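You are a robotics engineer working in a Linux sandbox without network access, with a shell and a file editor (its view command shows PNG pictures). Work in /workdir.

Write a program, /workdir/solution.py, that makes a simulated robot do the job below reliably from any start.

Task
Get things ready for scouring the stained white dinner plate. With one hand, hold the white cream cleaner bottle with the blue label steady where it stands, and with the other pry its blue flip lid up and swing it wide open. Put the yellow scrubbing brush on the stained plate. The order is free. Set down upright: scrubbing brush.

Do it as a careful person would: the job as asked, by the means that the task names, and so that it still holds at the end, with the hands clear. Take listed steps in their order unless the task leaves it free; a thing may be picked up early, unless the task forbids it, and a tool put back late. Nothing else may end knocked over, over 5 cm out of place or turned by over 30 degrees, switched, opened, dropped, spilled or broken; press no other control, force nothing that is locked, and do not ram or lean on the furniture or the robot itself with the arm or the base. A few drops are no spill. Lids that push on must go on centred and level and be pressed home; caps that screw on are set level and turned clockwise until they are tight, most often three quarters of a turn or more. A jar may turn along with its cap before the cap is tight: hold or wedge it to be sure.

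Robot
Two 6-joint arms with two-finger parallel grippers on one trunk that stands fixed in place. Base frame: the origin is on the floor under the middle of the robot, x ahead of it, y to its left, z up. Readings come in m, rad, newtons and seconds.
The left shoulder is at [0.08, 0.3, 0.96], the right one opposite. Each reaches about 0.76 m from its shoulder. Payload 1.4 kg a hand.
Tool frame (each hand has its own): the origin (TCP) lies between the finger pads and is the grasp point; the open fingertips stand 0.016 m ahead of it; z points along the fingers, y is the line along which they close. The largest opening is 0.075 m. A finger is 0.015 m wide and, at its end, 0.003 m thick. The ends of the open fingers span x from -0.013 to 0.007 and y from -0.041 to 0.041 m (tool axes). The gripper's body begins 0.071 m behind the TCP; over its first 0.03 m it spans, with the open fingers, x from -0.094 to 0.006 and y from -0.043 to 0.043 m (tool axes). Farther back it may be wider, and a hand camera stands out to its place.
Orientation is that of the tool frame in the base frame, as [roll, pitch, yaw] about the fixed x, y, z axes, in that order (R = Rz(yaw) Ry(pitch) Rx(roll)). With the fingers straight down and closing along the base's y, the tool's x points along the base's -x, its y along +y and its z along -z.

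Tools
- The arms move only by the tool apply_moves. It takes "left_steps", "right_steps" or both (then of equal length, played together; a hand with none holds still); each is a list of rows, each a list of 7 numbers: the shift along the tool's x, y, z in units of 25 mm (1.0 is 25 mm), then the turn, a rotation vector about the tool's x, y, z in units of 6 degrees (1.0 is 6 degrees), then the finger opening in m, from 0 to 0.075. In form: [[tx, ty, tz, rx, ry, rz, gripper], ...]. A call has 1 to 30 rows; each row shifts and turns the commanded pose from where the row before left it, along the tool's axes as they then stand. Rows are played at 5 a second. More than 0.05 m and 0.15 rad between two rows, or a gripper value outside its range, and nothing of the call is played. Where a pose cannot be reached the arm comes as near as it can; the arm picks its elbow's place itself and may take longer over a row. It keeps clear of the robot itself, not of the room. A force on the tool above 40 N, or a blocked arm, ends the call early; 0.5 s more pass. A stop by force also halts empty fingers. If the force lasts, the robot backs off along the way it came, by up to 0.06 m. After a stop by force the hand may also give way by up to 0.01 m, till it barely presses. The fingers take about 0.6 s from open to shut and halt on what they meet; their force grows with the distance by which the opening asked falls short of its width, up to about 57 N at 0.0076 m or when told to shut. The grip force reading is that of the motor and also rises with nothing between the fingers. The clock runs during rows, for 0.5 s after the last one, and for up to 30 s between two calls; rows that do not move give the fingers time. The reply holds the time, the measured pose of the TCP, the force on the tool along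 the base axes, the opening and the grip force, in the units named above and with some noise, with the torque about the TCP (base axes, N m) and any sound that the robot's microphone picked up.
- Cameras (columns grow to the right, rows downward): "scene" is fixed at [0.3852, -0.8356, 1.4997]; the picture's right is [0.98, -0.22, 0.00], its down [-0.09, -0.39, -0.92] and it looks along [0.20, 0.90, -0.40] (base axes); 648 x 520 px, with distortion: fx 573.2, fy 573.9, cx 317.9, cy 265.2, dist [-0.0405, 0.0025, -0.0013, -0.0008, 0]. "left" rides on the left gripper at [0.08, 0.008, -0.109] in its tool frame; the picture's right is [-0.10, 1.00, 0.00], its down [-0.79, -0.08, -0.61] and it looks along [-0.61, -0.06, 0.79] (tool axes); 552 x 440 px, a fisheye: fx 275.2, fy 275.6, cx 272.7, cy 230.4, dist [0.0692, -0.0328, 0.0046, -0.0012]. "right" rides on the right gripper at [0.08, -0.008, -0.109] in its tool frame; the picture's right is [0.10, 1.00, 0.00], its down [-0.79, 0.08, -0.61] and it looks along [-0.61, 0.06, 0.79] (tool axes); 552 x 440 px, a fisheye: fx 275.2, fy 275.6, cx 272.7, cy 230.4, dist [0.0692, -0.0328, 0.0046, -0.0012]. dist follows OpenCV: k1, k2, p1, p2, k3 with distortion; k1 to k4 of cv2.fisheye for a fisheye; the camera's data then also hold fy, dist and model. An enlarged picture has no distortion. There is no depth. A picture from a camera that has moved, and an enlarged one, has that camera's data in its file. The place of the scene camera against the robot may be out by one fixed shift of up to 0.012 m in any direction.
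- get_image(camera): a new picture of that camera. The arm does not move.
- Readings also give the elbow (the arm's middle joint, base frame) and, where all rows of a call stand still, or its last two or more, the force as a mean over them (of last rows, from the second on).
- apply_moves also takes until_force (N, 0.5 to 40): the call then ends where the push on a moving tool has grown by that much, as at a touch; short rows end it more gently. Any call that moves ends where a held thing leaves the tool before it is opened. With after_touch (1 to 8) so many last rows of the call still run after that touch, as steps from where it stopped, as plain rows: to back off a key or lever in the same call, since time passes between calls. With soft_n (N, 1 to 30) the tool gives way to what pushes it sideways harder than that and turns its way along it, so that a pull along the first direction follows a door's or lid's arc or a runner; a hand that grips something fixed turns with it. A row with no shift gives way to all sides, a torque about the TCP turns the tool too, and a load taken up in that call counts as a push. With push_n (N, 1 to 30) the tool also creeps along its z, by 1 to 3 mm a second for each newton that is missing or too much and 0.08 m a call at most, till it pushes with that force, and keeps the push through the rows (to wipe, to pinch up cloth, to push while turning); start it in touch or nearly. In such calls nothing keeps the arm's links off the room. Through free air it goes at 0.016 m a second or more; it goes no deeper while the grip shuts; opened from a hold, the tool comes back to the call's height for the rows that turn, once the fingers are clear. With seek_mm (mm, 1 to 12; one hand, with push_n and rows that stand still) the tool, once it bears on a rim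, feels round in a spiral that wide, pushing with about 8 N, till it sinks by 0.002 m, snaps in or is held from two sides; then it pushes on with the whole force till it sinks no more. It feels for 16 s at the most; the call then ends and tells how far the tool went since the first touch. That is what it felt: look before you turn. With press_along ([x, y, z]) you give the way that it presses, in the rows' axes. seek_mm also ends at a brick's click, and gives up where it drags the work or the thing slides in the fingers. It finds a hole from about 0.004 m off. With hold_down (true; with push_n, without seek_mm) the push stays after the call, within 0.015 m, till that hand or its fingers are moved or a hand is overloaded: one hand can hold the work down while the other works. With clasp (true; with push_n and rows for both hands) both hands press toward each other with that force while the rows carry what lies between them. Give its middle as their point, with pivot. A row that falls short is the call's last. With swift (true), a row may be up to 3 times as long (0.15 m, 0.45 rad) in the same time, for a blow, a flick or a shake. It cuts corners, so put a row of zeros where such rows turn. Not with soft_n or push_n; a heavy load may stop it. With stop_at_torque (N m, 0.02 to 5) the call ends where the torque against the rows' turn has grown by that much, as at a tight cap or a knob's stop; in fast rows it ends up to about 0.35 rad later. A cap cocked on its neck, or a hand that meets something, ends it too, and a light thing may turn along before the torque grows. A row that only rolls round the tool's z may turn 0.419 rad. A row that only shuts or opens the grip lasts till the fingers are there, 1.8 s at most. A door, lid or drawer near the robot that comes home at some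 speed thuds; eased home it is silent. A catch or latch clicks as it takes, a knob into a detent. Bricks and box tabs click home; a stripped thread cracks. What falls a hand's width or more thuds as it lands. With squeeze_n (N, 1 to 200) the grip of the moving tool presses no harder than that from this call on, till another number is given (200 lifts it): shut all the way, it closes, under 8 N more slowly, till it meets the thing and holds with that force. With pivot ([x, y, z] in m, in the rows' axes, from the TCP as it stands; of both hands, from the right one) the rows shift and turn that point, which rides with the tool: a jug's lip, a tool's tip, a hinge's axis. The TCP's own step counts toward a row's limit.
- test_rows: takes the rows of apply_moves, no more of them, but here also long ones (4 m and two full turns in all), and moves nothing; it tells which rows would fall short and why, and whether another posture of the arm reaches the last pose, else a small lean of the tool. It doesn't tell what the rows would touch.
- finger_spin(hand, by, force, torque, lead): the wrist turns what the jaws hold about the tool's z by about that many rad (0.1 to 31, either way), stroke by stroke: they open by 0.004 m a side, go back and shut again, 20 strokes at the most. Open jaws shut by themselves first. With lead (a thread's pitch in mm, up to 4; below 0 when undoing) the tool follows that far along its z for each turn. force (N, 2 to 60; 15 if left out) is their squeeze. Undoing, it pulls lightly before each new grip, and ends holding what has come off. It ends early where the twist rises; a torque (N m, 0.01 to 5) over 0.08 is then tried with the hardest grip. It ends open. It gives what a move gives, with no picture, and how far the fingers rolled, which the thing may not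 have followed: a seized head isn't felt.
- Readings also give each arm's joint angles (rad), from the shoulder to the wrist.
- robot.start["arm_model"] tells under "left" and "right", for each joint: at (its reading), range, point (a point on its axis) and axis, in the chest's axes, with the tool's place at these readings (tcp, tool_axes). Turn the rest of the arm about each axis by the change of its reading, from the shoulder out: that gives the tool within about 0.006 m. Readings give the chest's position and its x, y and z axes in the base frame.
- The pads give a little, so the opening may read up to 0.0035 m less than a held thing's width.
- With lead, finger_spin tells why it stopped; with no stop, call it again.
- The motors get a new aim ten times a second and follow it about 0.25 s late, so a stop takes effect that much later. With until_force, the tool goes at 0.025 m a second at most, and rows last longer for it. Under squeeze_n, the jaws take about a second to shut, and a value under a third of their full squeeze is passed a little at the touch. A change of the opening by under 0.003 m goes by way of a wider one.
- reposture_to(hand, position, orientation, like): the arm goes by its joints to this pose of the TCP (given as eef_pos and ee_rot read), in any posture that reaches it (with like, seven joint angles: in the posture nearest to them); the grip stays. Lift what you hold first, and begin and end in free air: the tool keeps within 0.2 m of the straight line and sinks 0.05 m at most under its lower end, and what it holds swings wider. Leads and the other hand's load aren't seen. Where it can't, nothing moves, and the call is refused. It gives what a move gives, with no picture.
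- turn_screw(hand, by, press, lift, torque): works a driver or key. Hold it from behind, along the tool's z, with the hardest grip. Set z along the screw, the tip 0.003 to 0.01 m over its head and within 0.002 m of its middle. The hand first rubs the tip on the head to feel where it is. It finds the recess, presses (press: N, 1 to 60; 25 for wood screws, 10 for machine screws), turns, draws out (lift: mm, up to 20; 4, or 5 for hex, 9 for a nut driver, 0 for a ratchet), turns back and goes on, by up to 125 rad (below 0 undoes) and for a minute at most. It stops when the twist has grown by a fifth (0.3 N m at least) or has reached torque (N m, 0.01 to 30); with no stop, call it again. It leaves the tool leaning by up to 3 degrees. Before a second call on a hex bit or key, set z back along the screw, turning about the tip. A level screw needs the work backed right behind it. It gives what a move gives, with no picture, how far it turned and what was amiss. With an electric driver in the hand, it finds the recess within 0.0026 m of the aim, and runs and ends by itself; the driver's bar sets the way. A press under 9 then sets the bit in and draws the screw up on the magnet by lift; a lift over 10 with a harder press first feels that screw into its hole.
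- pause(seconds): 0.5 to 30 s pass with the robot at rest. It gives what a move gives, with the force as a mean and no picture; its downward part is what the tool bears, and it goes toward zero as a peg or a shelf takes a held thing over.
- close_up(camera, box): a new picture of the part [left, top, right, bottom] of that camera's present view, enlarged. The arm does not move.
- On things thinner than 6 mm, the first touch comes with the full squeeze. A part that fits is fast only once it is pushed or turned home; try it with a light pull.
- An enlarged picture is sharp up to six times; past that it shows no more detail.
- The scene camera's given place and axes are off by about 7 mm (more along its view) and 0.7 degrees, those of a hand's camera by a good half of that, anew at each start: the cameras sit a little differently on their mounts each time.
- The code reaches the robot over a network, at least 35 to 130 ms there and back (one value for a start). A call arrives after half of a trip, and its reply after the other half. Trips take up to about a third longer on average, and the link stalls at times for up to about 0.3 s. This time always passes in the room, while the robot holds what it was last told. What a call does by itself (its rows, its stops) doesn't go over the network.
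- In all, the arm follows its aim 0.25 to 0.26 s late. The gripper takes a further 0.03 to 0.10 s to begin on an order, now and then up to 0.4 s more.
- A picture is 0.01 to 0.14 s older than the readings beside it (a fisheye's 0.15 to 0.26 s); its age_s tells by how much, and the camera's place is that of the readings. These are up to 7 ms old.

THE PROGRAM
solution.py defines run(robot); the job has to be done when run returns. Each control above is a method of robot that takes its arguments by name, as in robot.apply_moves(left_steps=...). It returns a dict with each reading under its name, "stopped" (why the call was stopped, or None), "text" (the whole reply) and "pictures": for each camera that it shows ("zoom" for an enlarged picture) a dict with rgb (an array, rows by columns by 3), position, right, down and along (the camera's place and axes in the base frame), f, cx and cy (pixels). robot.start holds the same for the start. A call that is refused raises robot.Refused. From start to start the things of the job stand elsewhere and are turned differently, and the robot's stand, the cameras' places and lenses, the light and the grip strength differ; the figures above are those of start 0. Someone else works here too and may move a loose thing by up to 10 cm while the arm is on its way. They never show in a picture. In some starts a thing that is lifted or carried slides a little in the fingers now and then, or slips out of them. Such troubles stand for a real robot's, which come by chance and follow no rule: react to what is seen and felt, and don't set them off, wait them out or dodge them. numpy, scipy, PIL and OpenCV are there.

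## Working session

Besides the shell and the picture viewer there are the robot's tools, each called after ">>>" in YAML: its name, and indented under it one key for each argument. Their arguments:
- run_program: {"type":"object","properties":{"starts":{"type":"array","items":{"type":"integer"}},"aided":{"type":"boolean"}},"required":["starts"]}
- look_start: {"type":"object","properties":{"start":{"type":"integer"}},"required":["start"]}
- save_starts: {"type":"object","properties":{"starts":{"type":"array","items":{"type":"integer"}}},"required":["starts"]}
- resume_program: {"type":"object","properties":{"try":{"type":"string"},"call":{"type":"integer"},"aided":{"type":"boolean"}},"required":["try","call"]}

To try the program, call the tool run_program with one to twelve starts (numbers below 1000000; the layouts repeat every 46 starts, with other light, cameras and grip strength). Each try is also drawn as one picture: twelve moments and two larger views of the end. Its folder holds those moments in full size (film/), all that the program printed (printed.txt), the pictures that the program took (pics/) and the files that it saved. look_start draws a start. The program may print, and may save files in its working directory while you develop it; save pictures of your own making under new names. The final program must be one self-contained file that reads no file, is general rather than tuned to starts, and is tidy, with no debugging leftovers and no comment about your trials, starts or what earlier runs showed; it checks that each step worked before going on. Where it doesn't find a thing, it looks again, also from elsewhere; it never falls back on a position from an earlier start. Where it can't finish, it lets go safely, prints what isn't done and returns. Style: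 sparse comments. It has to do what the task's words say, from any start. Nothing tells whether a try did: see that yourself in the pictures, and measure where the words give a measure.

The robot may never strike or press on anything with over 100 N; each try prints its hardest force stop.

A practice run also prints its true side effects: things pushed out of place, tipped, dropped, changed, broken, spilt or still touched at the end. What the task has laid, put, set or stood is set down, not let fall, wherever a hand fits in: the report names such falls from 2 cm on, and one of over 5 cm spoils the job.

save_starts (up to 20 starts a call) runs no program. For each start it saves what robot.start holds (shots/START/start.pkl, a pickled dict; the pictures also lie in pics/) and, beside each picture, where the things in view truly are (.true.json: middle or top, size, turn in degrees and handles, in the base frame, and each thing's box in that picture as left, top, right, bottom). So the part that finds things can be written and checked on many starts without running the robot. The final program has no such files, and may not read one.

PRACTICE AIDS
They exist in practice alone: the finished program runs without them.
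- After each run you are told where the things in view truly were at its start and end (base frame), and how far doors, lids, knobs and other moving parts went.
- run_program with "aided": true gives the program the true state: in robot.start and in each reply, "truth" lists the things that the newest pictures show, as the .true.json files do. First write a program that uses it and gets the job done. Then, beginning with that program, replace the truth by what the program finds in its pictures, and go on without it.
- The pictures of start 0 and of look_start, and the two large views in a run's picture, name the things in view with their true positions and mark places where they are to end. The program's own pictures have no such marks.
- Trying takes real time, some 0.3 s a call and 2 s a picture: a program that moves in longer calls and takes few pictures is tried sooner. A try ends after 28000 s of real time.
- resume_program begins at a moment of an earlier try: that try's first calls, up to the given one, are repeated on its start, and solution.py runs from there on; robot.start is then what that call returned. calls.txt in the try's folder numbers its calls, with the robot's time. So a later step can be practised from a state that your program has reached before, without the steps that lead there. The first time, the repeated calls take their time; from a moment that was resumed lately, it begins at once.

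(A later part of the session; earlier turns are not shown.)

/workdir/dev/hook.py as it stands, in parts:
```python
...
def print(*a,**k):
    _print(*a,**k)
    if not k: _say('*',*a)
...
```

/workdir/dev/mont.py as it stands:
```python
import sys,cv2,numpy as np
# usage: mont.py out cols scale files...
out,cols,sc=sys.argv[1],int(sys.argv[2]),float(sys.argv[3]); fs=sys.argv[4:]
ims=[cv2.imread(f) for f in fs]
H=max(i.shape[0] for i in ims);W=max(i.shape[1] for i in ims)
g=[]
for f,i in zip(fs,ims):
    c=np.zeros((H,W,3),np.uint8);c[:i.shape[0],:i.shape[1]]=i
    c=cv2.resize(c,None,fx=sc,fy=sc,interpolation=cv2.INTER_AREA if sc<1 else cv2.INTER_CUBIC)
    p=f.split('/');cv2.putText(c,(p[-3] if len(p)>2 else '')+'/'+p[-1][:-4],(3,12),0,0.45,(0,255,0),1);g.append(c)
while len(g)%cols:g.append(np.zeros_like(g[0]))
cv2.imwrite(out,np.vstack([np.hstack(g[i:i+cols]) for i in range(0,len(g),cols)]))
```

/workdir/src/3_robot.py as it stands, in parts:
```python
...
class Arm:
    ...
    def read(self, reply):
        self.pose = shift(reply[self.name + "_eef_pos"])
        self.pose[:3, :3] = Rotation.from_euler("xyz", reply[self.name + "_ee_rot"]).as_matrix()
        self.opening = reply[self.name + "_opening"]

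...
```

```bash
cd /workdir && python dev/sum.py 044 && grep -v "settle\|Cap" runs/044_start188/dbg.txt | head -90 | cut -c1-150
```

```text
184(0) |brush 0.8 -1 h0 t25 r0 J25 |hold 1.7 -1 h180 t12 r0 z-107 J45 0/0 J39 35/36 34/36 J40 62/65 65/64 J40 96/95 95/95 J40 133/126 130/126 129/126 J40 155/148 S148/148
185(1) |brush 4.7 -1 h0 t20 r0 * the brush has been moved |brush 4.7 -1 h0 t20 r0 J26 |hold 1.5 -1 h0 t4 r0 z-89 J45 0/0 J39 39/34 36/34 35/34 J40 67/67 64/67 J40 105/104 104/104 J40 143/140 141/140 140/140 J40 150/150 S150/150
186(2) |brush 7.5 -1 h7 t15 r24 J26 |hold 1.4 -1 h0 t4 r0 z-89 J45 0/0 J39 0/0 J39 34/34 33/34 J40 67/74 66/74 J40 101/113 106/113 J40 150/149 S149/149
187(3) |brush 4.2 1 h0 t30 r0 J25 !c36   row 3 (left hand): SLIP;  [] 24Brq0.33 |brush inf * the brush or the plate is out of reach |brush inf * the brush or the plate is out of reach |brush inf * the brush or the plate is out of reach |brush inf * the brush or the plate is out of reach |brush inf * the brush or the plate is out of reach |brush inf * the brush or the plate is out of reach |hold 1.6 -1 h0 t12 r0 z-107 J45 0/0 J39 17/13 15/13 13/13 12/13 J39 !c182   ['left : row 12 (row 12: joint 4 at its end ; short by 0.006 m and 0.035 rad)'] 46/45 43/45 J39 82/83 81/83 80/83 J40 121/125 123/125 124/125 J40 151/150 S150/150 * Not done: the brush does not stand on the plate.
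188(4) |brush 2.8 -1 h180 t20 r0 * the brush has been moved |brush 2.8 -1 h180 t20 r0 * the brush has been moved |brush 2.8 -1 h180 t20 r0 * the brush has been moved |brush 4.8 -1 h13 t27 r24 J26 !c76   row 1 (right hand): SLIP;  [] |brush 2.8 -1 h180 t20 r0 * the brush has been moved |brush 2.8 -1 h180 t20 r0 * the brush has been moved |brush 2.8 -1 h180 t20 r0 * the brush has been moved |hold 4.1 -1 h0 t4 r0 z-89 J45 0/0 J39 !c190   ["left : row 1 (row 1: the arm can't take that pose from this posture; short by 0.0 m and 0.087 rad)"] 44/42 41/42 J40 86/84 82/84 80/84 79/84 J40 122/122 121/120 120/121 119/121 J40 147/140 S150/150 * Not done: the brush does not stand on the plate.
189(5) |brush 4.9 -1 h180 t20 r0 J26 |hold 1.3 -1 h0 t4 r0 z-89 J45 0/0 J39 25/23 23/23 J39 54/56 53/56 J40 86/90 87/90 J40 121/122 122/122 J39 152/150 S148/150
190(6) |brush 1.3 -1 h180 t25 r0 J25 |hold 6.6 1 h180 t12 r0 z-107 J45 0/0 J39 20/14 18/14 16/14 15/14 14/14 J38 42/36 39/36 37/36 J40 70/68 69/68 J40 102/101 101/101 100/101 99/101 J40 124/125 125/125 127/125 J40 151/148 S150/148 J45 S150/148
192(8) |brush 0.6 -1 h180 t30 r0 J26 |hold 6.8 1 h0 t12 r0 z-107 J45 0/0 J39 !c131   ["right : row 1 (row 1: the arm can't take that pose from this posture; short by 0.0 m and 0.052 rad)"] 8/10 J39 31/34 J40 56/64 59/64 J40 72/75 73/75 74/75 J40 90/88 88/88 J40 97/99 98/99 J40 110/113 111/113 112/113 J40 128/126 J40 140/137 137/137 136/137 J40 145/147 S146/147
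193(9) |brush 0.2 -1 h0 t37 r0 J25 |hold 3.3 -1 h173 t4 r0 z-89 J46 0/0 J39 37/38 36/38 35/38 J40 70/75 74/75 76/75 J40 107/104 108/104 109/104 J40 129/126 128/126 J40 149/146 S147/146
194(10) |brush 7.6 -1 h-19 t24 r-36 J24 |hold 4.7 -1 h0 t4 r0 z-89 J45 0/0 J39 37/35 36/36 35/36 J40 74/73 72/73 71/73 J40 97/97 95/97 94/97 J40 120/119 119/119 J40 142/142 140/142 J40 152/150 S153/150
195(11) |brush 3.5 -1 h180 t20 r0 J26 !c39   row 2 (right hand): SLIP;  [] |brush 2.6 -1 h180 t16 r0 J26 |hold 1.8 -1 h0 t4 r0 z-89 J45 0/0 J39 26/26 25/25 J40 51/53 50/52 J40 77/78 76/78 74/78 J40 103/103 102/103 100/103 J40 121/125 122/125 J40 153/150 S152/150
196(12) |brush 9.7 -1 h180 t37 r0 J26 |brush 6.1 -1 h173 t15 r-24 18Brq0.14 * the right hand does not see the brush where it was |brush 6.1 -1 h173 t15 r-24 J26 |hold 6.4 -1 h-14 t4 r0 z-89 J46 0/0 J39 21/20 20/20 J40 39/38 37/38 36/38 37/38 J40 67/68 64/68 63/68 61/68 J40 84/90 87/90 88/90 J40 111/116 116/116 117/116 J40 125/129 130/129 131/130 J39 150/150 S148/150
  mount left [-8.6 -2.2  3.5]
  mount right [-10.3   4.7   8.8]
fit01 c12 Plate q0.95 [787 -276 918|0.3 -0.3 -0.2] true [770 -271 900|0.0 0.0 -90.0] S 0.04
fit02 c14 Bottle q0.81 [613 90 1100|0.2 -0.2 15.5|-0] true [602 100 1106|0.0 0.0 18.0|-0] S 0.04
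fit03 c16 Brush q0.57 [486 -150 875|-2.1 -1.0 230.7|0] true [507 -74 900|0.0 0.0 43.0] S 0.04
fit04 c16 Brush q0.38 [453 -163 902|-6.0 3.3 73.1|106] true [507 -74 900|0.0 0.0 43.0] S 0.04
fit05 c16 Brush q0.42 [482 -127 900|-5.6 -1.0 73.9|-106] true [507 -74 900|0.0 0.0 43.0] S 0.04
plan brush 2.8 -1 h180 t20 r0 [777 -277 911|0.0 0.0 -178.1]
fit06 c19 Brush q0.54 [503 -105 892|-0.2 -1.0 230.9|0] true [507 -74 900|0.0 0.0 43.0] S 0.11
* the brush has been moved
fit07 c24 Plate q0.95 [787 -276 900|0.3 -0.4 -0.5] true [770 -271 900|0.0 0.0 -90.0] S 0.04
fit08 c26 Bottle q0.85 [613 90 1100|0.2 -0.2 375.6|-0] true [602 100 1106|0.0 0.0 18.0|-0] S 0.04
fit09 c28 Brush q0.58 [486 -152 874|-2.2 -1.0 230.6|0] true [507 -74 900|0.0 0.0 43.0] S 0.04
fit10 c28 Brush q0.37 [454 -162 901|-7.0 2.4 73.1|105] true [507 -74 900|0.0 0.0 43.0] S 0.04
fit11 c28 Brush q0.42 [484 -119 907|-8.3 1.6 73.9|-106] true [507 -74 900|0.0 0.0 43.0] S 0.04
fit12 c29 Brush q0.57 [486 -150 875|-2.0 -1.0 230.7|0] true [507 -74 900|0.0 0.0 43.0] S 0.04
fit13 c29 Brush q0.39 [452 -167 900|-6.2 2.7 73.1|106] true [507 -74 900|0.0 0.0 43.0] S 0.04
fit14 c29 Brush q0.42 [484 -121 905|-7.3 0.1 73.9|-106] true [507 -74 900|0.0 0.0 43.0] S 0.04
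plan brush 2.8 -1 h180 t20 r0 [777 -277 911|0.0 0.0 -178.1]
fit15 c32 Brush q0.54 [502 -107 891|-0.7 -0.9 230.5|0] true [507 -74 900|0.0 0.0 43.0] S 0.11
* the brush has been moved
fit16 c37 Plate q0.95 [787 -276 900|0.3 -0.4 -0.6] true [770 -271 900|0.0 0.0 -90.0] S 0.04
fit17 c39 Bottle q0.85 [613 90 1100|0.2 -0.2 15.7|-0] true [602 100 1106|0.0 0.0 18.0|-0] S 0.04
fit18 c41 Brush q0.56 [486 -152 874|-2.1 -1.3 230.8|0] true [507 -74 900|0.0 0.0 43.0] S 0.04
fit19 c41 Brush q0.37 [453 -163 901|-6.6 2.7 73.2|106] true [507 -74 900|0.0 0.0 43.0] S 0.04
fit20 c41 Brush q0.47 [458 -204 881|5.0 13.0 74.3|-105] true [507 -74 900|0.0 0.0 43.0] S 0.04
fit21 c42 Brush q0.56 [486 -150 875|-2.0 -1.0 230.8|0] true [507 -74 900|0.0 0.0 43.0] S 0.04
fit22 c42 Brush q0.40 [439 -219 879|-9.3 -3.4 73.0|105] true [507 -74 900|0.0 0.0 43.0] S 0.04
fit23 c42 Brush q0.43 [485 -118 907|-8.2 1.1 73.8|-106] true [507 -74 900|0.0 0.0 43.0] S 0.04
fit24 c43 Brush q0.57 [485 -153 874|-1.7 -1.1 231.0|0] true [507 -74 900|0.0 0.0 43.0] S 0.04
fit25 c43 Brush q0.39 [438 -221 876|-10.5 -1.9 72.9|105] true [507 -74 900|0.0 0.0 43.0] S 0.04
fit26 c43 Brush q0.47 [457 -208 881|4.7 12.7 74.3|-105] true [507 -74 900|0.0 0.0 43.0] S 0.04
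plan brush 2.8 -1 h180 t20 r0 [777 -277 911|0.0 0.0 -178.1]
fit27 c46 Brush q0.53 [502 -106 892|0.2 -1.0 231.5|0] true [507 -74 900|0.0 0.0 43.0] S 0.11
* the brush has been moved
fit28 c51 Plate q0.95 [787 -276 900|0.3 -0.4 -0.6] true [770 -271 900|0.0 0.0 -90.0] S 0.04
fit29 c53 Bottle q0.85 [613 90 1100|0.2 -0.2 15.7|-0] true [602 100 1106|0.0 0.0 18.0|-0] S 0.04
fit30 c55 Brush q0.55 [486 -152 874|-2.1 -1.3 230.8|0] true [507 -74 900|0.0 0.0 43.0] S 0.04
fit31 c55 Brush q0.41 [436 -225 876|-8.9 -2.4 72.8|105] true [507 -74 900|0.0 0.0 43.0] S 0.04
fit32 c55 Brush q0.47 [457 -206 881|4.7 12.9 74.3|-105] true [507 -74 900|0.0 0.0 43.0] S 0.04
fit33 c56 Brush q0.56 [486 -151 875|-2.0 -1.1 230.8|0] true [507 -74 900|0.0 0.0 43.0] S 0.04
fit34 c56 Brush q0.38 [455 -158 903|-6.9 2.8 73.0|106] true [507 -74 900|0.0 0.0 43.0] S 0.04
fit35 c56 Brush q0.42 [483 -124 903|-7.4 -0.4 73.9|-106] true [507 -74 900|0.0 0.0 43.0] S 0.04
fit36 c57 Brush q0.57 [508 -83 897|9.4 -0.9 54.0|0] true [507 -74 900|0.0 0.0 43.0] S 0.04
fit37 c57 Brush q0.38 [438 -220 878|-9.2 -3.3 72.8|105] true [507 -74 900|0.0 0.0 43.0] S 0.04
fit38 c57 Brush q0.46 [457 -207 881|4.6 12.7 74.3|-105] true [507 -74 900|0.0 0.0 43.0] S 0.04
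plan brush 4.8 -1 h13 t27 r24 [767 -277 911|0.0 0.0 -8.1]
fit39 c60 Brush q0.55 [511 -85 896|7.8 -1.1 50.8|-0] true [507 -74 900|0.0 0.0 43.0] S 0.11
fit40 c62 Brush q0.55 [510 -87 896|8.1 -1.2 51.0|-0] true [507 -74 900|0.0 0.0 43.0] S 0.11
fit41 c63 Brush q0.92 [515 -74 902|-3.0 -5.3 45.0|-0] true [507 -74 900|0.0 0.0 43.0] H 0.05
fit42 c68 Brush q0.87 [515 -73 910|-3.5 -5.4 45.0|-0] true [507 -74 900|0.0 0.0 43.0] H 0.015
fit43 c71 Brush q0.92 [516 -72 910|-2.4 -4.6 44.9|-0] true [507 -74 900|0.0 0.0 43.0] H 0.015
  c74 jaws right (0,) 0.0259 [-0.3  0.3 -0.1] [-0.2 -0.1  0. ]
c76 apply_moves stopped in row 1 (right hand): the held thing left the tool; the commanded pose is now the measured one []
* the right hand was stopped: stopped in row 1 (right hand): the held thing left the tool; the commanded pose is now the measured one
fit44 c81 Plate q0.95 [787 -276 900|0.3 -0.4 -0.5] true [770 -271 900|0.0 0.0 -90.0] S 0.04
fit45 c83 Bottle q0.85 [613 90 1100|0.2 -0.2 15.7|-0] true [602 100 1106|0.0 0.0 18.0|-0] S 0.04
fit46 c85 Brush q0.57 [500 -127 891|-2.3 -4.3 239.0|0] true [500 -89 900|0.0 0.0 53.0] S 0.04
fit47 c85 Brush q0.40 [503 -117 904|1.4 3.9 56.2|106] true [500 -89 900|0.0 0.0 53.0] S 0.04
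fit48 c85 Brush q0.44 [506 -55 931|-8.7 -14.5 74.3|-106] true [500 -89 900|0.0 0.0 53.0] S 0.04
fit49 c86 Brush q0.58 [498 -131 889|-2.6 -4.2 239.1|0] true [500 -89 900|0.0 0.0 53.0] S 0.04
fit50 c86 Brush q0.40 [501 -120 902|1.4 4.3 56.0|106] true [500 -89 900|0.0 0.0 53.0] S 0.04
fit51 c86 Brush q0.42 [497 -115 910|5.7 8.5 238.4|-106] true [500 -89 900|0.0 0.0 53.0] S 0.04
fit52 c87 Brush q0.58 [497 -133 889|-2.4 -4.2 239.7|0] true [500 -89 900|0.0 0.0 53.0] S 0.04
fit53 c87 Brush q0.39 [496 -136 896|0.6 3.4 56.0|106] true [500 -89 900|0.0 0.0 53.0] S 0.04
fit54 c87 Brush q0.42 [494 -124 907|5.2 8.0 238.4|-106] true [500 -89 900|0.0 0.0 53.0] S 0.04
plan brush 2.8 -1 h180 t20 r0 [777 -277 911|0.0 0.0 -178.1]
fit55 c90 Brush q0.55 [505 -102 899|0.4 -1.6 238.2|0] true [500 -89 900|0.0 0.0 53.0] S 0.11
* the brush has been moved
fit56 c95 Plate q0.95 [787 -276 900|0.3 -0.4 -0.6] true [770 -271 900|0.0 0.0 -90.0] S 0.04
fit57 c97 Bottle q0.85 [613 90 1100|0.2 -0.2 15.6|-0] true [602 100 1106|0.0 0.0 18.0|-0] S 0.04
fit58 c99 Brush q0.58 [498 -134 888|-2.7 -4.2 239.3|0] true [500 -89 900|0.0 0.0 53.0] S 0.04
fit59 c99 Brush q0.40 [501 -122 902|1.4 4.1 56.2|106] true [500 -89 900|0.0 0.0 53.0] S 0.04
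fit60 c99 Brush q0.43 [499 -109 913|6.1 8.3 238.7|-106] true [500 -89 900|0.0 0.0 53.0] S 0.04
fit61 c100 Brush q0.58 [499 -130 890|-2.4 -4.2 239.1|0] true [500 -89 900|0.0 0.0 53.0] S 0.04
fit62 c100 Brush q0.40 [501 -121 902|1.4 4.1 56.2|106] true [500 -89 900|0.0 0.0 53.0] S 0.04
fit63 c100 Brush q0.43 [498 -113 911|5.2 8.4 238.2|-106] true [500 -89 900|0.0 0.0 53.0] S 0.04
fit64 c101 Brush q0.58 [499 -130 890|-2.8 -4.4 239.4|0] true [500 -89 900|0.0 0.0 53.0] S 0.04
fit65 c101 Brush q0.38 [496 -137 896|0.8 3.8 56.0|106] true [500 -89 900|0.0 0.0 53.0] S 0.04
fit66 c101 Brush q0.42 [493 -126 906|5.2 7.9 238.3|-106] true [500 -89 900|0.0 0.0 53.0] S 0.04
plan brush 2.8 -1 h180 t20 r0 [777 -277 911|0.0 0.0 -178.1]
fit67 c104 Brush q0.55 [505 -102 899|0.4 -1.5 238.2|0] true [500 -89 900|0.0 0.0 53.0] S 0.11
* the brush has been moved
fit68 c109 Plate q0.95 [787 -276 900|0.3 -0.4 -0.5] true [770 -271 900|0.0 0.0 -90.0] S 0.04
fit69 c111 Bottle q0.85 [613 90 1100|0.2 -0.2 15.7|-0] true [602 100 1106|0.0 0.0 18.0|-0] S 0.04
fit70 c113 Brush q0.58 [498 -133 888|-2.7 -4.2 239.3|0] true [500 -89 900|0.0 0.0 53.0] S 0.04
fit71 c113 Brush q0.40 [502 -119 902|1.5 5.1 55.8|106] true [500 -89 900|0.0 0.0 53.0] S 0.04
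fit72 c113 Brush q0.43 [492 -132 904|4.6 7.4 238.2|-106] true [500 -89 900|0.0 0.0 53.0] S 0.04
fit73 c114 Brush q0.57 [517 -90 898|0.4 -1.0 54.1|-0] true [500 -89 900|0.0 0.0 53.0] S 0.04
fit74 c114 Brush q0.40 [502 -119 903|1.4 4.3 56.0|106] true [500 -89 900|0.0 0.0 53.0] S 0.04
```

```bash
cd /workdir && head -40 runs/044_start187/dbg.txt | cut -c1-170
```

```text
  mount left [0.6 1.4 3.1]
  mount right [ 3.6  1.8 -0.8]
fit01 c12 Plate q0.96 [731 -73 921|0.2 -0.2 -0.5] true [720 -77 900|0.0 0.0 -90.0] S 0.04
fit02 c14 Bottle q0.77 [506 47 1100|0.1 -0.2 19.8|-0] true [498 51 1106|0.0 0.0 23.0|-0] S 0.04
fit03 c16 Brush q0.78 [438 -119 895|3.7 1.0 295.9|0] true [434 -127 900|0.0 0.0 -58.0] S 0.04
fit04 c16 Brush q0.59 [422 -87 922|3.5 1.2 101.8|105] true [434 -127 900|0.0 0.0 -58.0] S 0.04
fit05 c16 Brush q0.54 [439 -132 924|2.6 3.7 101.4|-105] true [434 -127 900|0.0 0.0 -58.0] S 0.04
plan brush 4.2 1 h0 t30 r0 [438 -119 900|0.0 0.0 -4.1]
fit06 c19 Brush q0.75 [446 -118 899|0.7 -0.7 302.1|0] true [434 -127 900|0.0 0.0 -58.0] S 0.11
fit07 c21 Brush q0.76 [446 -117 899|0.7 -0.7 302.1|0] true [434 -127 900|0.0 0.0 -58.0] S 0.11
fit08 c22 Brush q0.95 [442 -131 902|0.6 -0.2 302.7|0] true [434 -127 900|0.0 0.0 -58.0] H 0.05
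  settle left 2 [-0.8 -1.1  0.1] [ 0.2 -0.2 -0.3] stretch [ 0. -1.  1.]
fit09 c27 Brush q0.89 [443 -131 903|0.6 -0.5 303.2|0] true [434 -127 900|0.0 0.0 -58.0] H 0.015
  settle left 1 [ 0.2 -0.   0.3] [-0.1  0.   0.2] stretch [ 0. -1.  1.]
fit10 c30 Brush q0.87 [442 -132 903|0.2 -0.1 303.3|-0] true [434 -127 900|0.0 0.0 -58.0] H 0.015
  settle left 1 [-1.8  0.2 -0.6] [-0.1 -0.2  0. ] stretch [-0. -0. -1.]
  c33 jaws left (0,) 0.0253 [-0.3 -0.6  0.1] [ 0.  -0.1  0. ]
c36 apply_moves stopped in row 3 (left hand): the held thing left the tool; the commanded pose is now the measured one []
* the left hand was stopped: stopped in row 3 (left hand): the held thing left the tool; the commanded pose is now the measured one
fit11 c41 Plate q0.96 [731 -73 900|0.2 -0.2 0.1] true [720 -77 900|0.0 0.0 -90.0] S 0.04
fit12 c43 Bottle q0.77 [507 47 1099|0.2 -0.0 20.0|-0] true [498 51 1106|0.0 0.0 23.0|-0] S 0.04
fit13 c45 Brush q0.35 [460 -51 892|7.7 -1.3 87.0|-0] true [499 -88 879|106.0 0.0 -29.0] S 0.04
fit14 c45 Brush q0.34 [446 -18 894|-2.7 6.2 271.7|105] true [499 -88 879|106.0 0.0 -29.0] S 0.04
fit15 c45 Brush q0.41 [441 -27 898|6.6 1.7 101.5|-106] true [499 -88 879|106.0 0.0 -29.0] S 0.04
fit16 c46 Brush q0.40 [434 39 900|4.3 12.7 97.2|0] true [499 -88 879|106.0 0.0 -29.0] S 0.04
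fit17 c46 Brush q0.36 [452 -19 900|6.7 3.1 103.9|106] true [499 -88 879|106.0 0.0 -29.0] S 0.04
fit18 c46 Brush q0.42 [441 -13 903|6.8 2.1 101.1|-105] true [499 -88 879|106.0 0.0 -29.0] S 0.04
fit19 c47 Brush q0.15 [748 477 898|2.2 -0.4 123.5|-0] true [499 -88 879|106.0 0.0 -29.0] S 0.04
fit20 c47 Brush q0.42 [777 514 896|-4.5 -1.6 267.5|106] true [499 -88 879|106.0 0.0 -29.0] S 0.04
fit21 c47 Brush q0.43 [774 517 898|-2.7 -7.4 291.1|-105] true [499 -88 879|106.0 0.0 -29.0] S 0.04
fit22 c49 Brush q0.51 [480 -80 842|1.6 1.7 145.0|-0] true [499 -88 879|106.0 0.0 -29.0] H 0.04
fit23 c49 Brush q0.45 [442 -35 909|2.3 3.6 129.1|106] true [499 -88 879|106.0 0.0 -29.0] H 0.04
fit24 c49 Brush q0.33 [469 -78 879|3.1 1.5 310.1|-105] true [499 -88 879|106.0 0.0 -29.0] H 0.04
fit25 c50 Brush q0.59 [518 -68 872|5.4 -3.1 326.5|0] true [499 -88 879|106.0 0.0 -29.0] H 0.04
fit26 c50 Brush q0.84 [493 -74 889|-8.1 -4.0 150.0|106] true [499 -88 879|106.0 0.0 -29.0] H 0.04
fit27 c50 Brush q0.93 [506 -81 885|0.3 2.4 330.9|-106] true [499 -88 879|106.0 0.0 -29.0] H 0.04
plan brush inf
* the brush or the plate is out of reach
fit28 c52 Plate q0.96 [731 -73 900|0.2 -0.2 -0.3] true [720 -77 900|0.0 0.0 -90.0] S 0.04
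fit29 c54 Bottle q0.78 [507 47 1099|0.2 -0.0 19.8|-0] true [498 51 1106|0.0 0.0 23.0|-0] S 0.04
```

```bash
cd /workdir && python dev/mont.py dev/m.png 3 0.75 runs/044_start188/fit03.jpg runs/044_start188/fit06.jpg runs/044_start188/fit36.jpg runs/044_start187/fit03.jpg runs/044_start187/fit15.jpg runs/044_start187/fit27.jpg
```

```text
(no output)
```

View /workdir/dev/m.png

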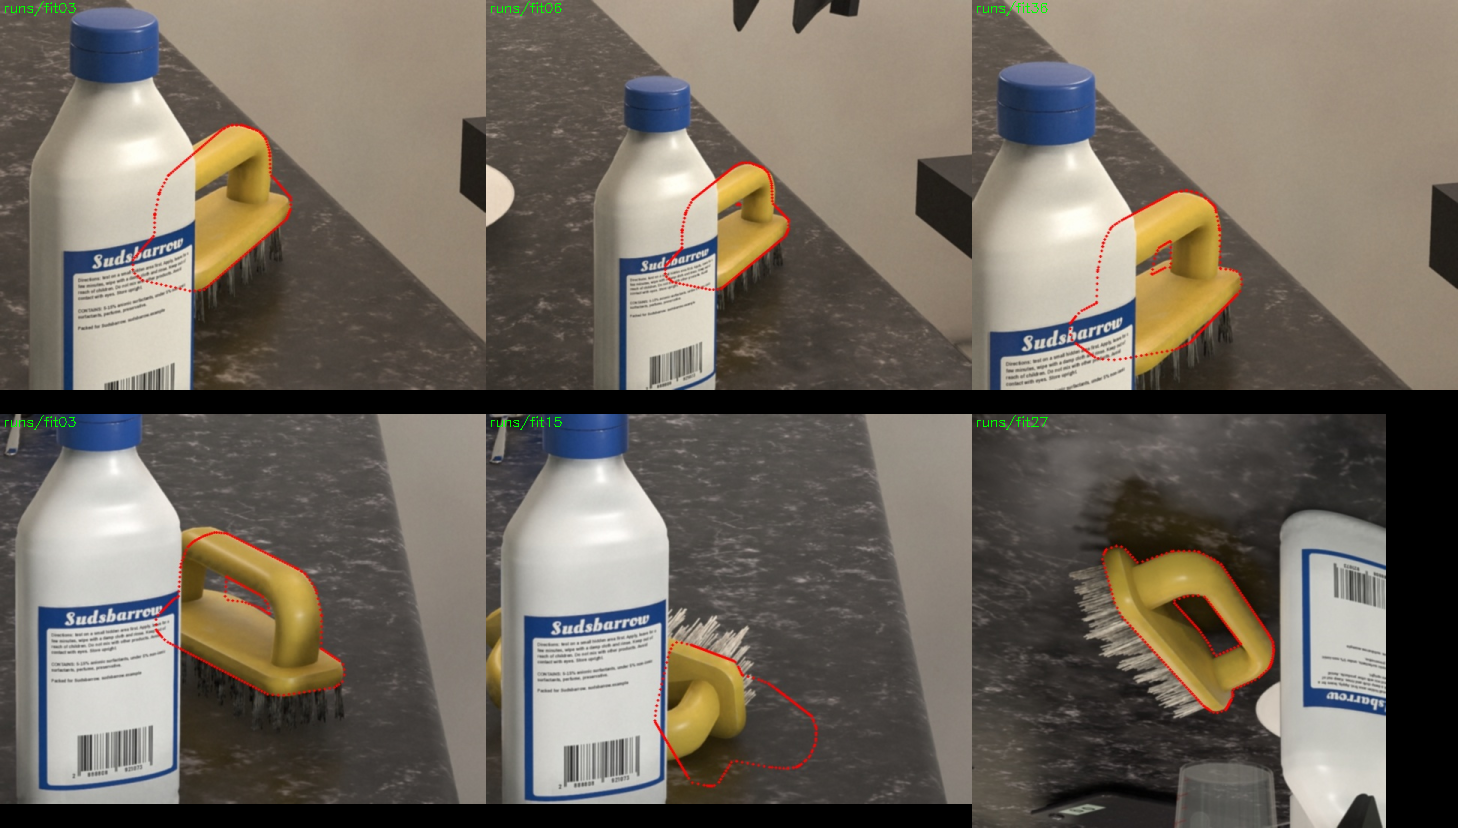

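```bash
cd /workdir && cat > dev/t30.py <<'EOF'
import glob,re,numpy as np
rows=[]
for d in sorted(glob.glob('/workdir/runs/0[3-9]*_*')):
    try: L=open(d+'/dbg.txt').read().split('\n')
    except: continue
    for i,l in enumerate(L):
        m=re.match(r'fit\d+ c(\d+) (\w+) q([\d.]+) \[(\S+) (\S+) (\d+)\|(\S+) (\S+) ([-\d.]+)\|?(-?\d+)?\] true \[(\S+) (\S+) (\d+)\|(\S+) \S+ ([-\d.]+).*\] ([SH]) ([\d.]+)$',l)
        if not m: continue
        g=m.groups();e=np.hypot(float(g[3])-float(g[10]),float(g[4])-float(g[11]))
        rows.append((d[-12:],g[1],float(g[2]),e,g[15],float(g[16]),abs(int(g[9] or 0)),'moved' in L[i+1],float(g[13]),abs((float(g[8])-float(g[14])+180)%360-180)))
print('alarms');[print(r[0],r[1],r[2],round(r[3])) for r in rows if r[7]]
for cam,rad in(('S',0.04),('S',0.11),('H',0.04)):
  for th in('Brush','Bottle','Plate'):
    R=[r for r in rows if r[1]==th and r[4]==cam and r[5]==rad and (th!='Brush' or (r[6]<30 and r[8]<30))]
    o=f'{cam}{rad} {th}'
    for a,b in((0,.45),(.45,.55),(.55,.62),(.62,.7),(.7,.8),(.8,1.1)):
        e=[r[3] for r in R if a<=r[2]<b]
        o+=f' | {a}: '+(f'n{len(e)} med{np.median(e):.0f} max{max(e):.0f}' if e else '-')
    print(o)
EOF
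python dev/t30.py
```

```text
alarms
s/032_start7 Brush 0.94 23
s/033_start1 Brush 0.91 30
/034_start22 Brush 0.82 12
/035_start26 Brush 0.97 10
040_start117 Brush 0.67 52
044_start185 Brush 0.95 14
044_start188 Brush 0.54 31
044_start188 Brush 0.54 33
044_start188 Brush 0.53 32
044_start188 Brush 0.55 14
044_start188 Brush 0.55 14
044_start188 Brush 0.55 9
S0.04 Brush | 0: n11 med700 max700 | 0.45: n3 med50 max56 | 0.55: n21 med44 max82 | 0.62: - | 0.7: n7 med14 max22 | 0.8: n259 med11 max32
S0.04 Bottle | 0: n12 med247 max1020 | 0.45: n2 med10 max10 | 0.55: n3 med34 max35 | 0.62: n8 med16 max34 | 0.7: n134 med15 max30 | 0.8: n174 med13 max30
S0.04 Plate | 0: n6 med540 max1044 | 0.45: - | 0.55: - | 0.62: n5 med5 max17 | 0.7: n68 med12 max27 | 0.8: n249 med11 max28
S0.11 Brush | 0: n9 med16 max168 | 0.45: n5 med31 max33 | 0.55: n6 med13 max14 | 0.62: n2 med36 max52 | 0.7: n15 med16 max23 | 0.8: n164 med10 max30
S0.11 Bottle | 0: n10 med19 max48 | 0.45: n4 med16 max24 | 0.55: n10 med14 max24 | 0.62: n22 med18 max35 | 0.7: n61 med15 max25 | 0.8: n91 med14 max29
S0.11 Plate | 0: n2 med99 max127 | 0.45: - | 0.55: n1 med13 max13 | 0.62: n1 med4 max4 | 0.7: n4 med13 max17 | 0.8: n56 med10 max26
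H0.04 Brush | 0: n25 med657 max914 | 0.45: - | 0.55: - | 0.62: - | 0.7: - | 0.8: n19 med19 max22
H0.04 Bottle | 0: n30 med431 max1078 | 0.45: - | 0.55: n10 med466 max1110 | 0.62: n8 med1052 max1078 | 0.7: n8 med12 max14 | 0.8: n1 med10 max10
H0.04 Plate | 0: n5 med218 max975 | 0.45: - | 0.55: - | 0.62: - | 0.7: n10 med20 max20 | 0.8: n9 med10 max20
```

```bash
cd /workdir && cat >> dev/t30.py <<'EOF'
from collections import Counter
print(Counter((r[0],r[1],r[4]) for r in rows if r[2]>0.45 and r[3]>100))
for d in sorted(glob.glob('/workdir/runs/0[3-9]*_*')):
    try: L=open(d+'/dbg.txt').read().split('\n')
    except: continue
    last={};touched=False
    for l in L:
        m=re.match(r'fit\d+ c(\d+) (\w+) .* true \[(\S+) (\S+)',l)
        if 'jaws' in l: last.pop('Brush',0)
        if not m or m[2]=='Cap': continue
        p=np.array([float(m[3]),float(m[4])])
        if m[2] in last and np.linalg.norm(p-last[m[2]])>15 and (m[2]!='Brush' or not touched): print(d[-12:],m[2],'c'+m[1],(p-last[m[2]]))
        last[m[2]]=p
        if m[2]=='Brush' and 'H 0.015' in l: touched=True
EOF
python dev/t30.py | tail -n +23; grep -A14 "^fit0[1-9]" runs/040_start117/dbg.txt | head -16 | cut -c1-130; grep -B6 -A8 "does not see" runs/044_start196/dbg.txt | cut -c1-130
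```

```text
Counter({('/031_start40', 'Bottle', 'H'): 5, ('040_start119', 'Bottle', 'H'): 5, ('044_start188', 'Brush', 'S'): 4})
/030_start10 Brush c58 [18.  7.]
/030_start12 Brush c18 [ 14. -81.]
/030_start16 Brush c51 [21. 15.]
/030_start16 Brush c92 [24.  4.]
/030_start29 Brush c51 [24.  7.]
s/030_start8 Brush c60 [17. -5.]
/031_start40 Bottle c272 [-55. -30.]
/032_start27 Brush c21 [36. 47.]
/032_start27 Plate c41 [ 83. -76.]
/032_start27 Bottle c134 [-25. -23.]
/032_start27 Bottle c378 [-11.  11.]
/032_start27 Bottle c419 [34.  5.]
/032_start33 Bottle c95 [-11. -11.]
s/032_start7 Brush c21 [37. 53.]
s/033_start1 Brush c21 [-36.  72.]
/033_start27 Bottle c114 [-24. -22.]
/033_start27 Bottle c431 [23. 23.]
/034_start11 Plate c82 [187.  16.]
/034_start17 Plate c53 [  97. -135.]
/034_start22 Brush c21 [12. 54.]
/034_start23 Brush c25 [ 10. -49.]
/036_start34 Brush c25 [-4. 51.]
/036_start35 Bottle c362 [-12. -18.]
040_start119 Bottle c105 [-23. -22.]
040_start119 Bottle c262 [ 20. 104.]
043_start165 Bottle c113 [-45. -45.]
043_start165 Bottle c270 [40. 43.]
044_start185 Brush c21 [36. 79.]
044_start190 Bottle c284 [-1. 23.]
fit01 c12 Plate q0.95 [827 -141 900|0.1 0.4 1.1] true [820 -159 900|0.0 0.0 -90.0] S 0.04
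fit02 c14 Bottle q0.78 [632 236 1105|0.3 0.4 84.8|-0] true [621 212 1106|0.0 0.0 84.0|-0] S 0.04
fit03 c16 Brush q0.97 [628 -87 901|-0.1 0.4 88.6|0] true [623 -103 900|0.0 0.0 89.0] S 0.04
plan brush 6.7 -1 h-10 t13 r-36 [808 -145 911|0.0 0.0 21.7]
fit04 c19 Brush q0.67 [629 -51 899|-0.2 -0.3 88.3|-0] true [623 -103 900|0.0 0.0 89.0] S 0.11
* the brush has been moved
fit05 c24 Plate q0.95 [827 -141 900|0.1 0.4 0.6] true [820 -159 900|0.0 0.0 -90.0] S 0.04
fit06 c26 Bottle q0.79 [632 235 1105|0.3 0.4 84.7|-0] true [621 212 1106|0.0 0.0 84.0|-0] S 0.04
fit07 c28 Brush q0.97 [628 -88 902|-0.2 0.2 88.6|0] true [623 -103 900|0.0 0.0 89.0] S 0.04
plan brush 6.8 -1 h-10 t13 r-36 [808 -145 911|0.0 0.0 21.7]
fit08 c31 Brush q0.68 [629 -85 900|0.3 -0.2 88.9|-0] true [623 -103 900|0.0 0.0 89.0] S 0.11
fit09 c33 Brush q0.00 [628 -88 900|0.0 0.0 88.6|0] true [623 -103 900|0.0 0.0 89.0] S 0.11
fit10 c34 Brush q0.91 [618 -99 905|0.2 0.1 89.8|0] true [623 -103 900|0.0 0.0 89.0] H 0.05
  settle right 3 [4.4 3.4 1.1] [0.1 0.  0.6] stretch [2. 1. 4.]
fit11 c41 Brush q0.86 [619 -99 905|0.2 -0.6 89.5|-0] true [623 -103 900|0.0 0.0 89.0] H 0.015
  settle right 3 [-0.4 -3.2 -0.7] [ 0.1  0.  -0.8] stretch [-0.  1. -0.]
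plan brush 6.1 -1 h173 t15 r-24 [799 -208 911|0.0 0.0 -162.9]
fit15 c75 Brush q0.86 [544 -122 897|0.5 -0.5 187.4|-0] true [546 -117 900|0.0 0.0 -174.0] S 0.11
fit16 c77 Brush q0.86 [544 -122 896|0.5 -0.5 187.4|-0] true [546 -117 900|0.0 0.0 -174.0] S 0.11
fit17 c78 Brush q0.92 [547 -111 916|2.6 -2.0 183.2|-0] true [546 -117 900|0.0 0.0 -174.0] H 0.05
  settle right 3 [ 2.1  0.9 -0.1] [-0.   0.4 -0.2] stretch [0. 1. 5.]
fit18 c85 Brush q0.14 [551 -106 942|2.0 -1.8 182.5|-0] true [533 -203 900|0.0 0.0 -175.0] H 0.015
* the right hand does not see the brush where it was
fit19 c90 Plate q0.97 [819 -205 900|-0.3 -0.1 -1.1] true [820 -201 900|0.0 0.0 -90.0] S 0.04
fit20 c92 Bottle q0.74 [603 198 1097|-1.2 -0.0 84.5|-0] true [609 203 1106|0.0 0.0 84.0|-0] S 0.04
fit21 c94 Brush q0.95 [530 -211 896|0.7 -0.4 186.5|-0] true [533 -203 900|0.0 0.0 -175.0] S 0.04
plan brush 6.1 -1 h173 t15 r-24 [799 -208 911|0.0 0.0 -162.9]
fit22 c97 Brush q0.95 [531 -209 897|0.6 -0.5 186.8|-0] true [533 -203 900|0.0 0.0 -175.0] S 0.11
fit23 c99 Brush q0.95 [531 -209 897|0.6 -0.6 186.9|-0] true [533 -203 900|0.0 0.0 -175.0] S 0.11
fit24 c100 Brush q0.87 [536 -200 916|2.9 -1.7 182.4|-0] true [533 -203 900|0.0 0.0 -175.0] H 0.05
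  settle right 1 [-1.8 -0.4 -0.3] [-0.3 -0.4  0.1] stretch [1. 1. 2.]
```

```bash
cd /workdir && grep -h "Bottle q0.[5-9].* H 0.04" runs/031_start40/dbg.txt runs/040_start119/dbg.txt | cut -c1-120; f1=$(grep "Bottle q0.[5-9].* H 0.04" runs/031_start40/dbg.txt | tail -1 | cut -d' ' -f1); f2=$(grep "Bottle q0.[5-9].* H 0.04" runs/040_start119/dbg.txt | tail -1| cut -d' ' -f1); python dev/mont.py dev/m.png 2 0.8 runs/031_start40/$f1.jpg runs/040_start119/$f2.jpg
```

```text
fit02 c14 Bottle q0.56 [542 328 1098|-0.1 0.1 306.0|-0] true [533 294 1106|0.0 0.0 -53.0|-0] H 0.04
fit03 c15 Bottle q0.56 [543 327 1098|-0.2 0.1 305.8|-0] true [533 294 1106|0.0 0.0 -53.0|-0] H 0.04
fit12 c45 Bottle q0.56 [542 328 1098|-0.1 0.1 305.9|-0] true [533 294 1106|0.0 0.0 -53.0|-0] H 0.04
fit13 c46 Bottle q0.56 [542 328 1098|-0.1 0.1 305.9|-0] true [533 294 1106|0.0 0.0 -53.0|-0] H 0.04
fit14 c47 Bottle q0.56 [543 328 1098|-0.2 0.1 305.8|-0] true [533 294 1106|0.0 0.0 -53.0|-0] H 0.04
fit25 c94 Bottle q0.69 [543 327 1098|-0.1 0.1 305.9|-0] true [533 294 1106|0.0 0.0 -53.0|-0] H 0.04
fit34 c132 Bottle q0.69 [533 316 1098|-0.2 0.0 307.1|-0] true [523 284 1106|0.0 0.0 -52.0|-0] H 0.04
fit47 c203 Bottle q0.68 [532 317 1098|-0.1 0.1 306.8|-0] true [523 284 1106|0.0 0.0 -52.0|-0] H 0.04
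fit65 c278 Bottle q0.65 [620 -814 1074|-1.4 -0.0 213.6|-0] true [466 253 1026|90.0 0.0 -30.0|0] H 0.04
fit72 c289 Bottle q0.65 [613 -803 1077|-4.2 -0.1 187.6|-0] true [466 253 1026|90.0 0.0 -30.0|0] H 0.04
fit79 c300 Bottle q0.66 [607 -787 1080|-5.4 -0.4 185.0|-0] true [466 253 1026|90.0 0.0 -30.0|0] H 0.04
fit86 c311 Bottle q0.66 [608 -791 1079|-4.8 -0.1 185.0|-0] true [466 253 1026|90.0 0.0 -30.0|0] H 0.04
fit93 c322 Bottle q0.66 [609 -792 1079|-4.9 -0.1 185.5|-0] true [466 253 1026|90.0 0.0 -30.0|0] H 0.04
fit59 c267 Bottle q0.57 [628 -642 1084|2.0 -0.4 176.6|122] true [628 349 1028|88.0 0.0 -8.0|87] H 0.04
fit68 c280 Bottle q0.58 [648 -671 1080|0.2 -2.8 230.1|122] true [628 349 1028|88.0 0.0 -8.0|87] H 0.04
fit69 c281 Bottle q0.57 [629 -642 1084|2.0 -0.0 176.4|122] true [628 349 1028|88.0 0.0 -8.0|87] H 0.04
fit78 c294 Bottle q0.59 [689 -759 1066|-3.5 -4.1 211.9|122] true [628 349 1028|88.0 0.0 -8.0|87] H 0.04
fit79 c295 Bottle q0.57 [591 -547 1099|3.7 -1.3 243.0|122] true [628 349 1028|88.0 0.0 -8.0|87] H 0.04
```

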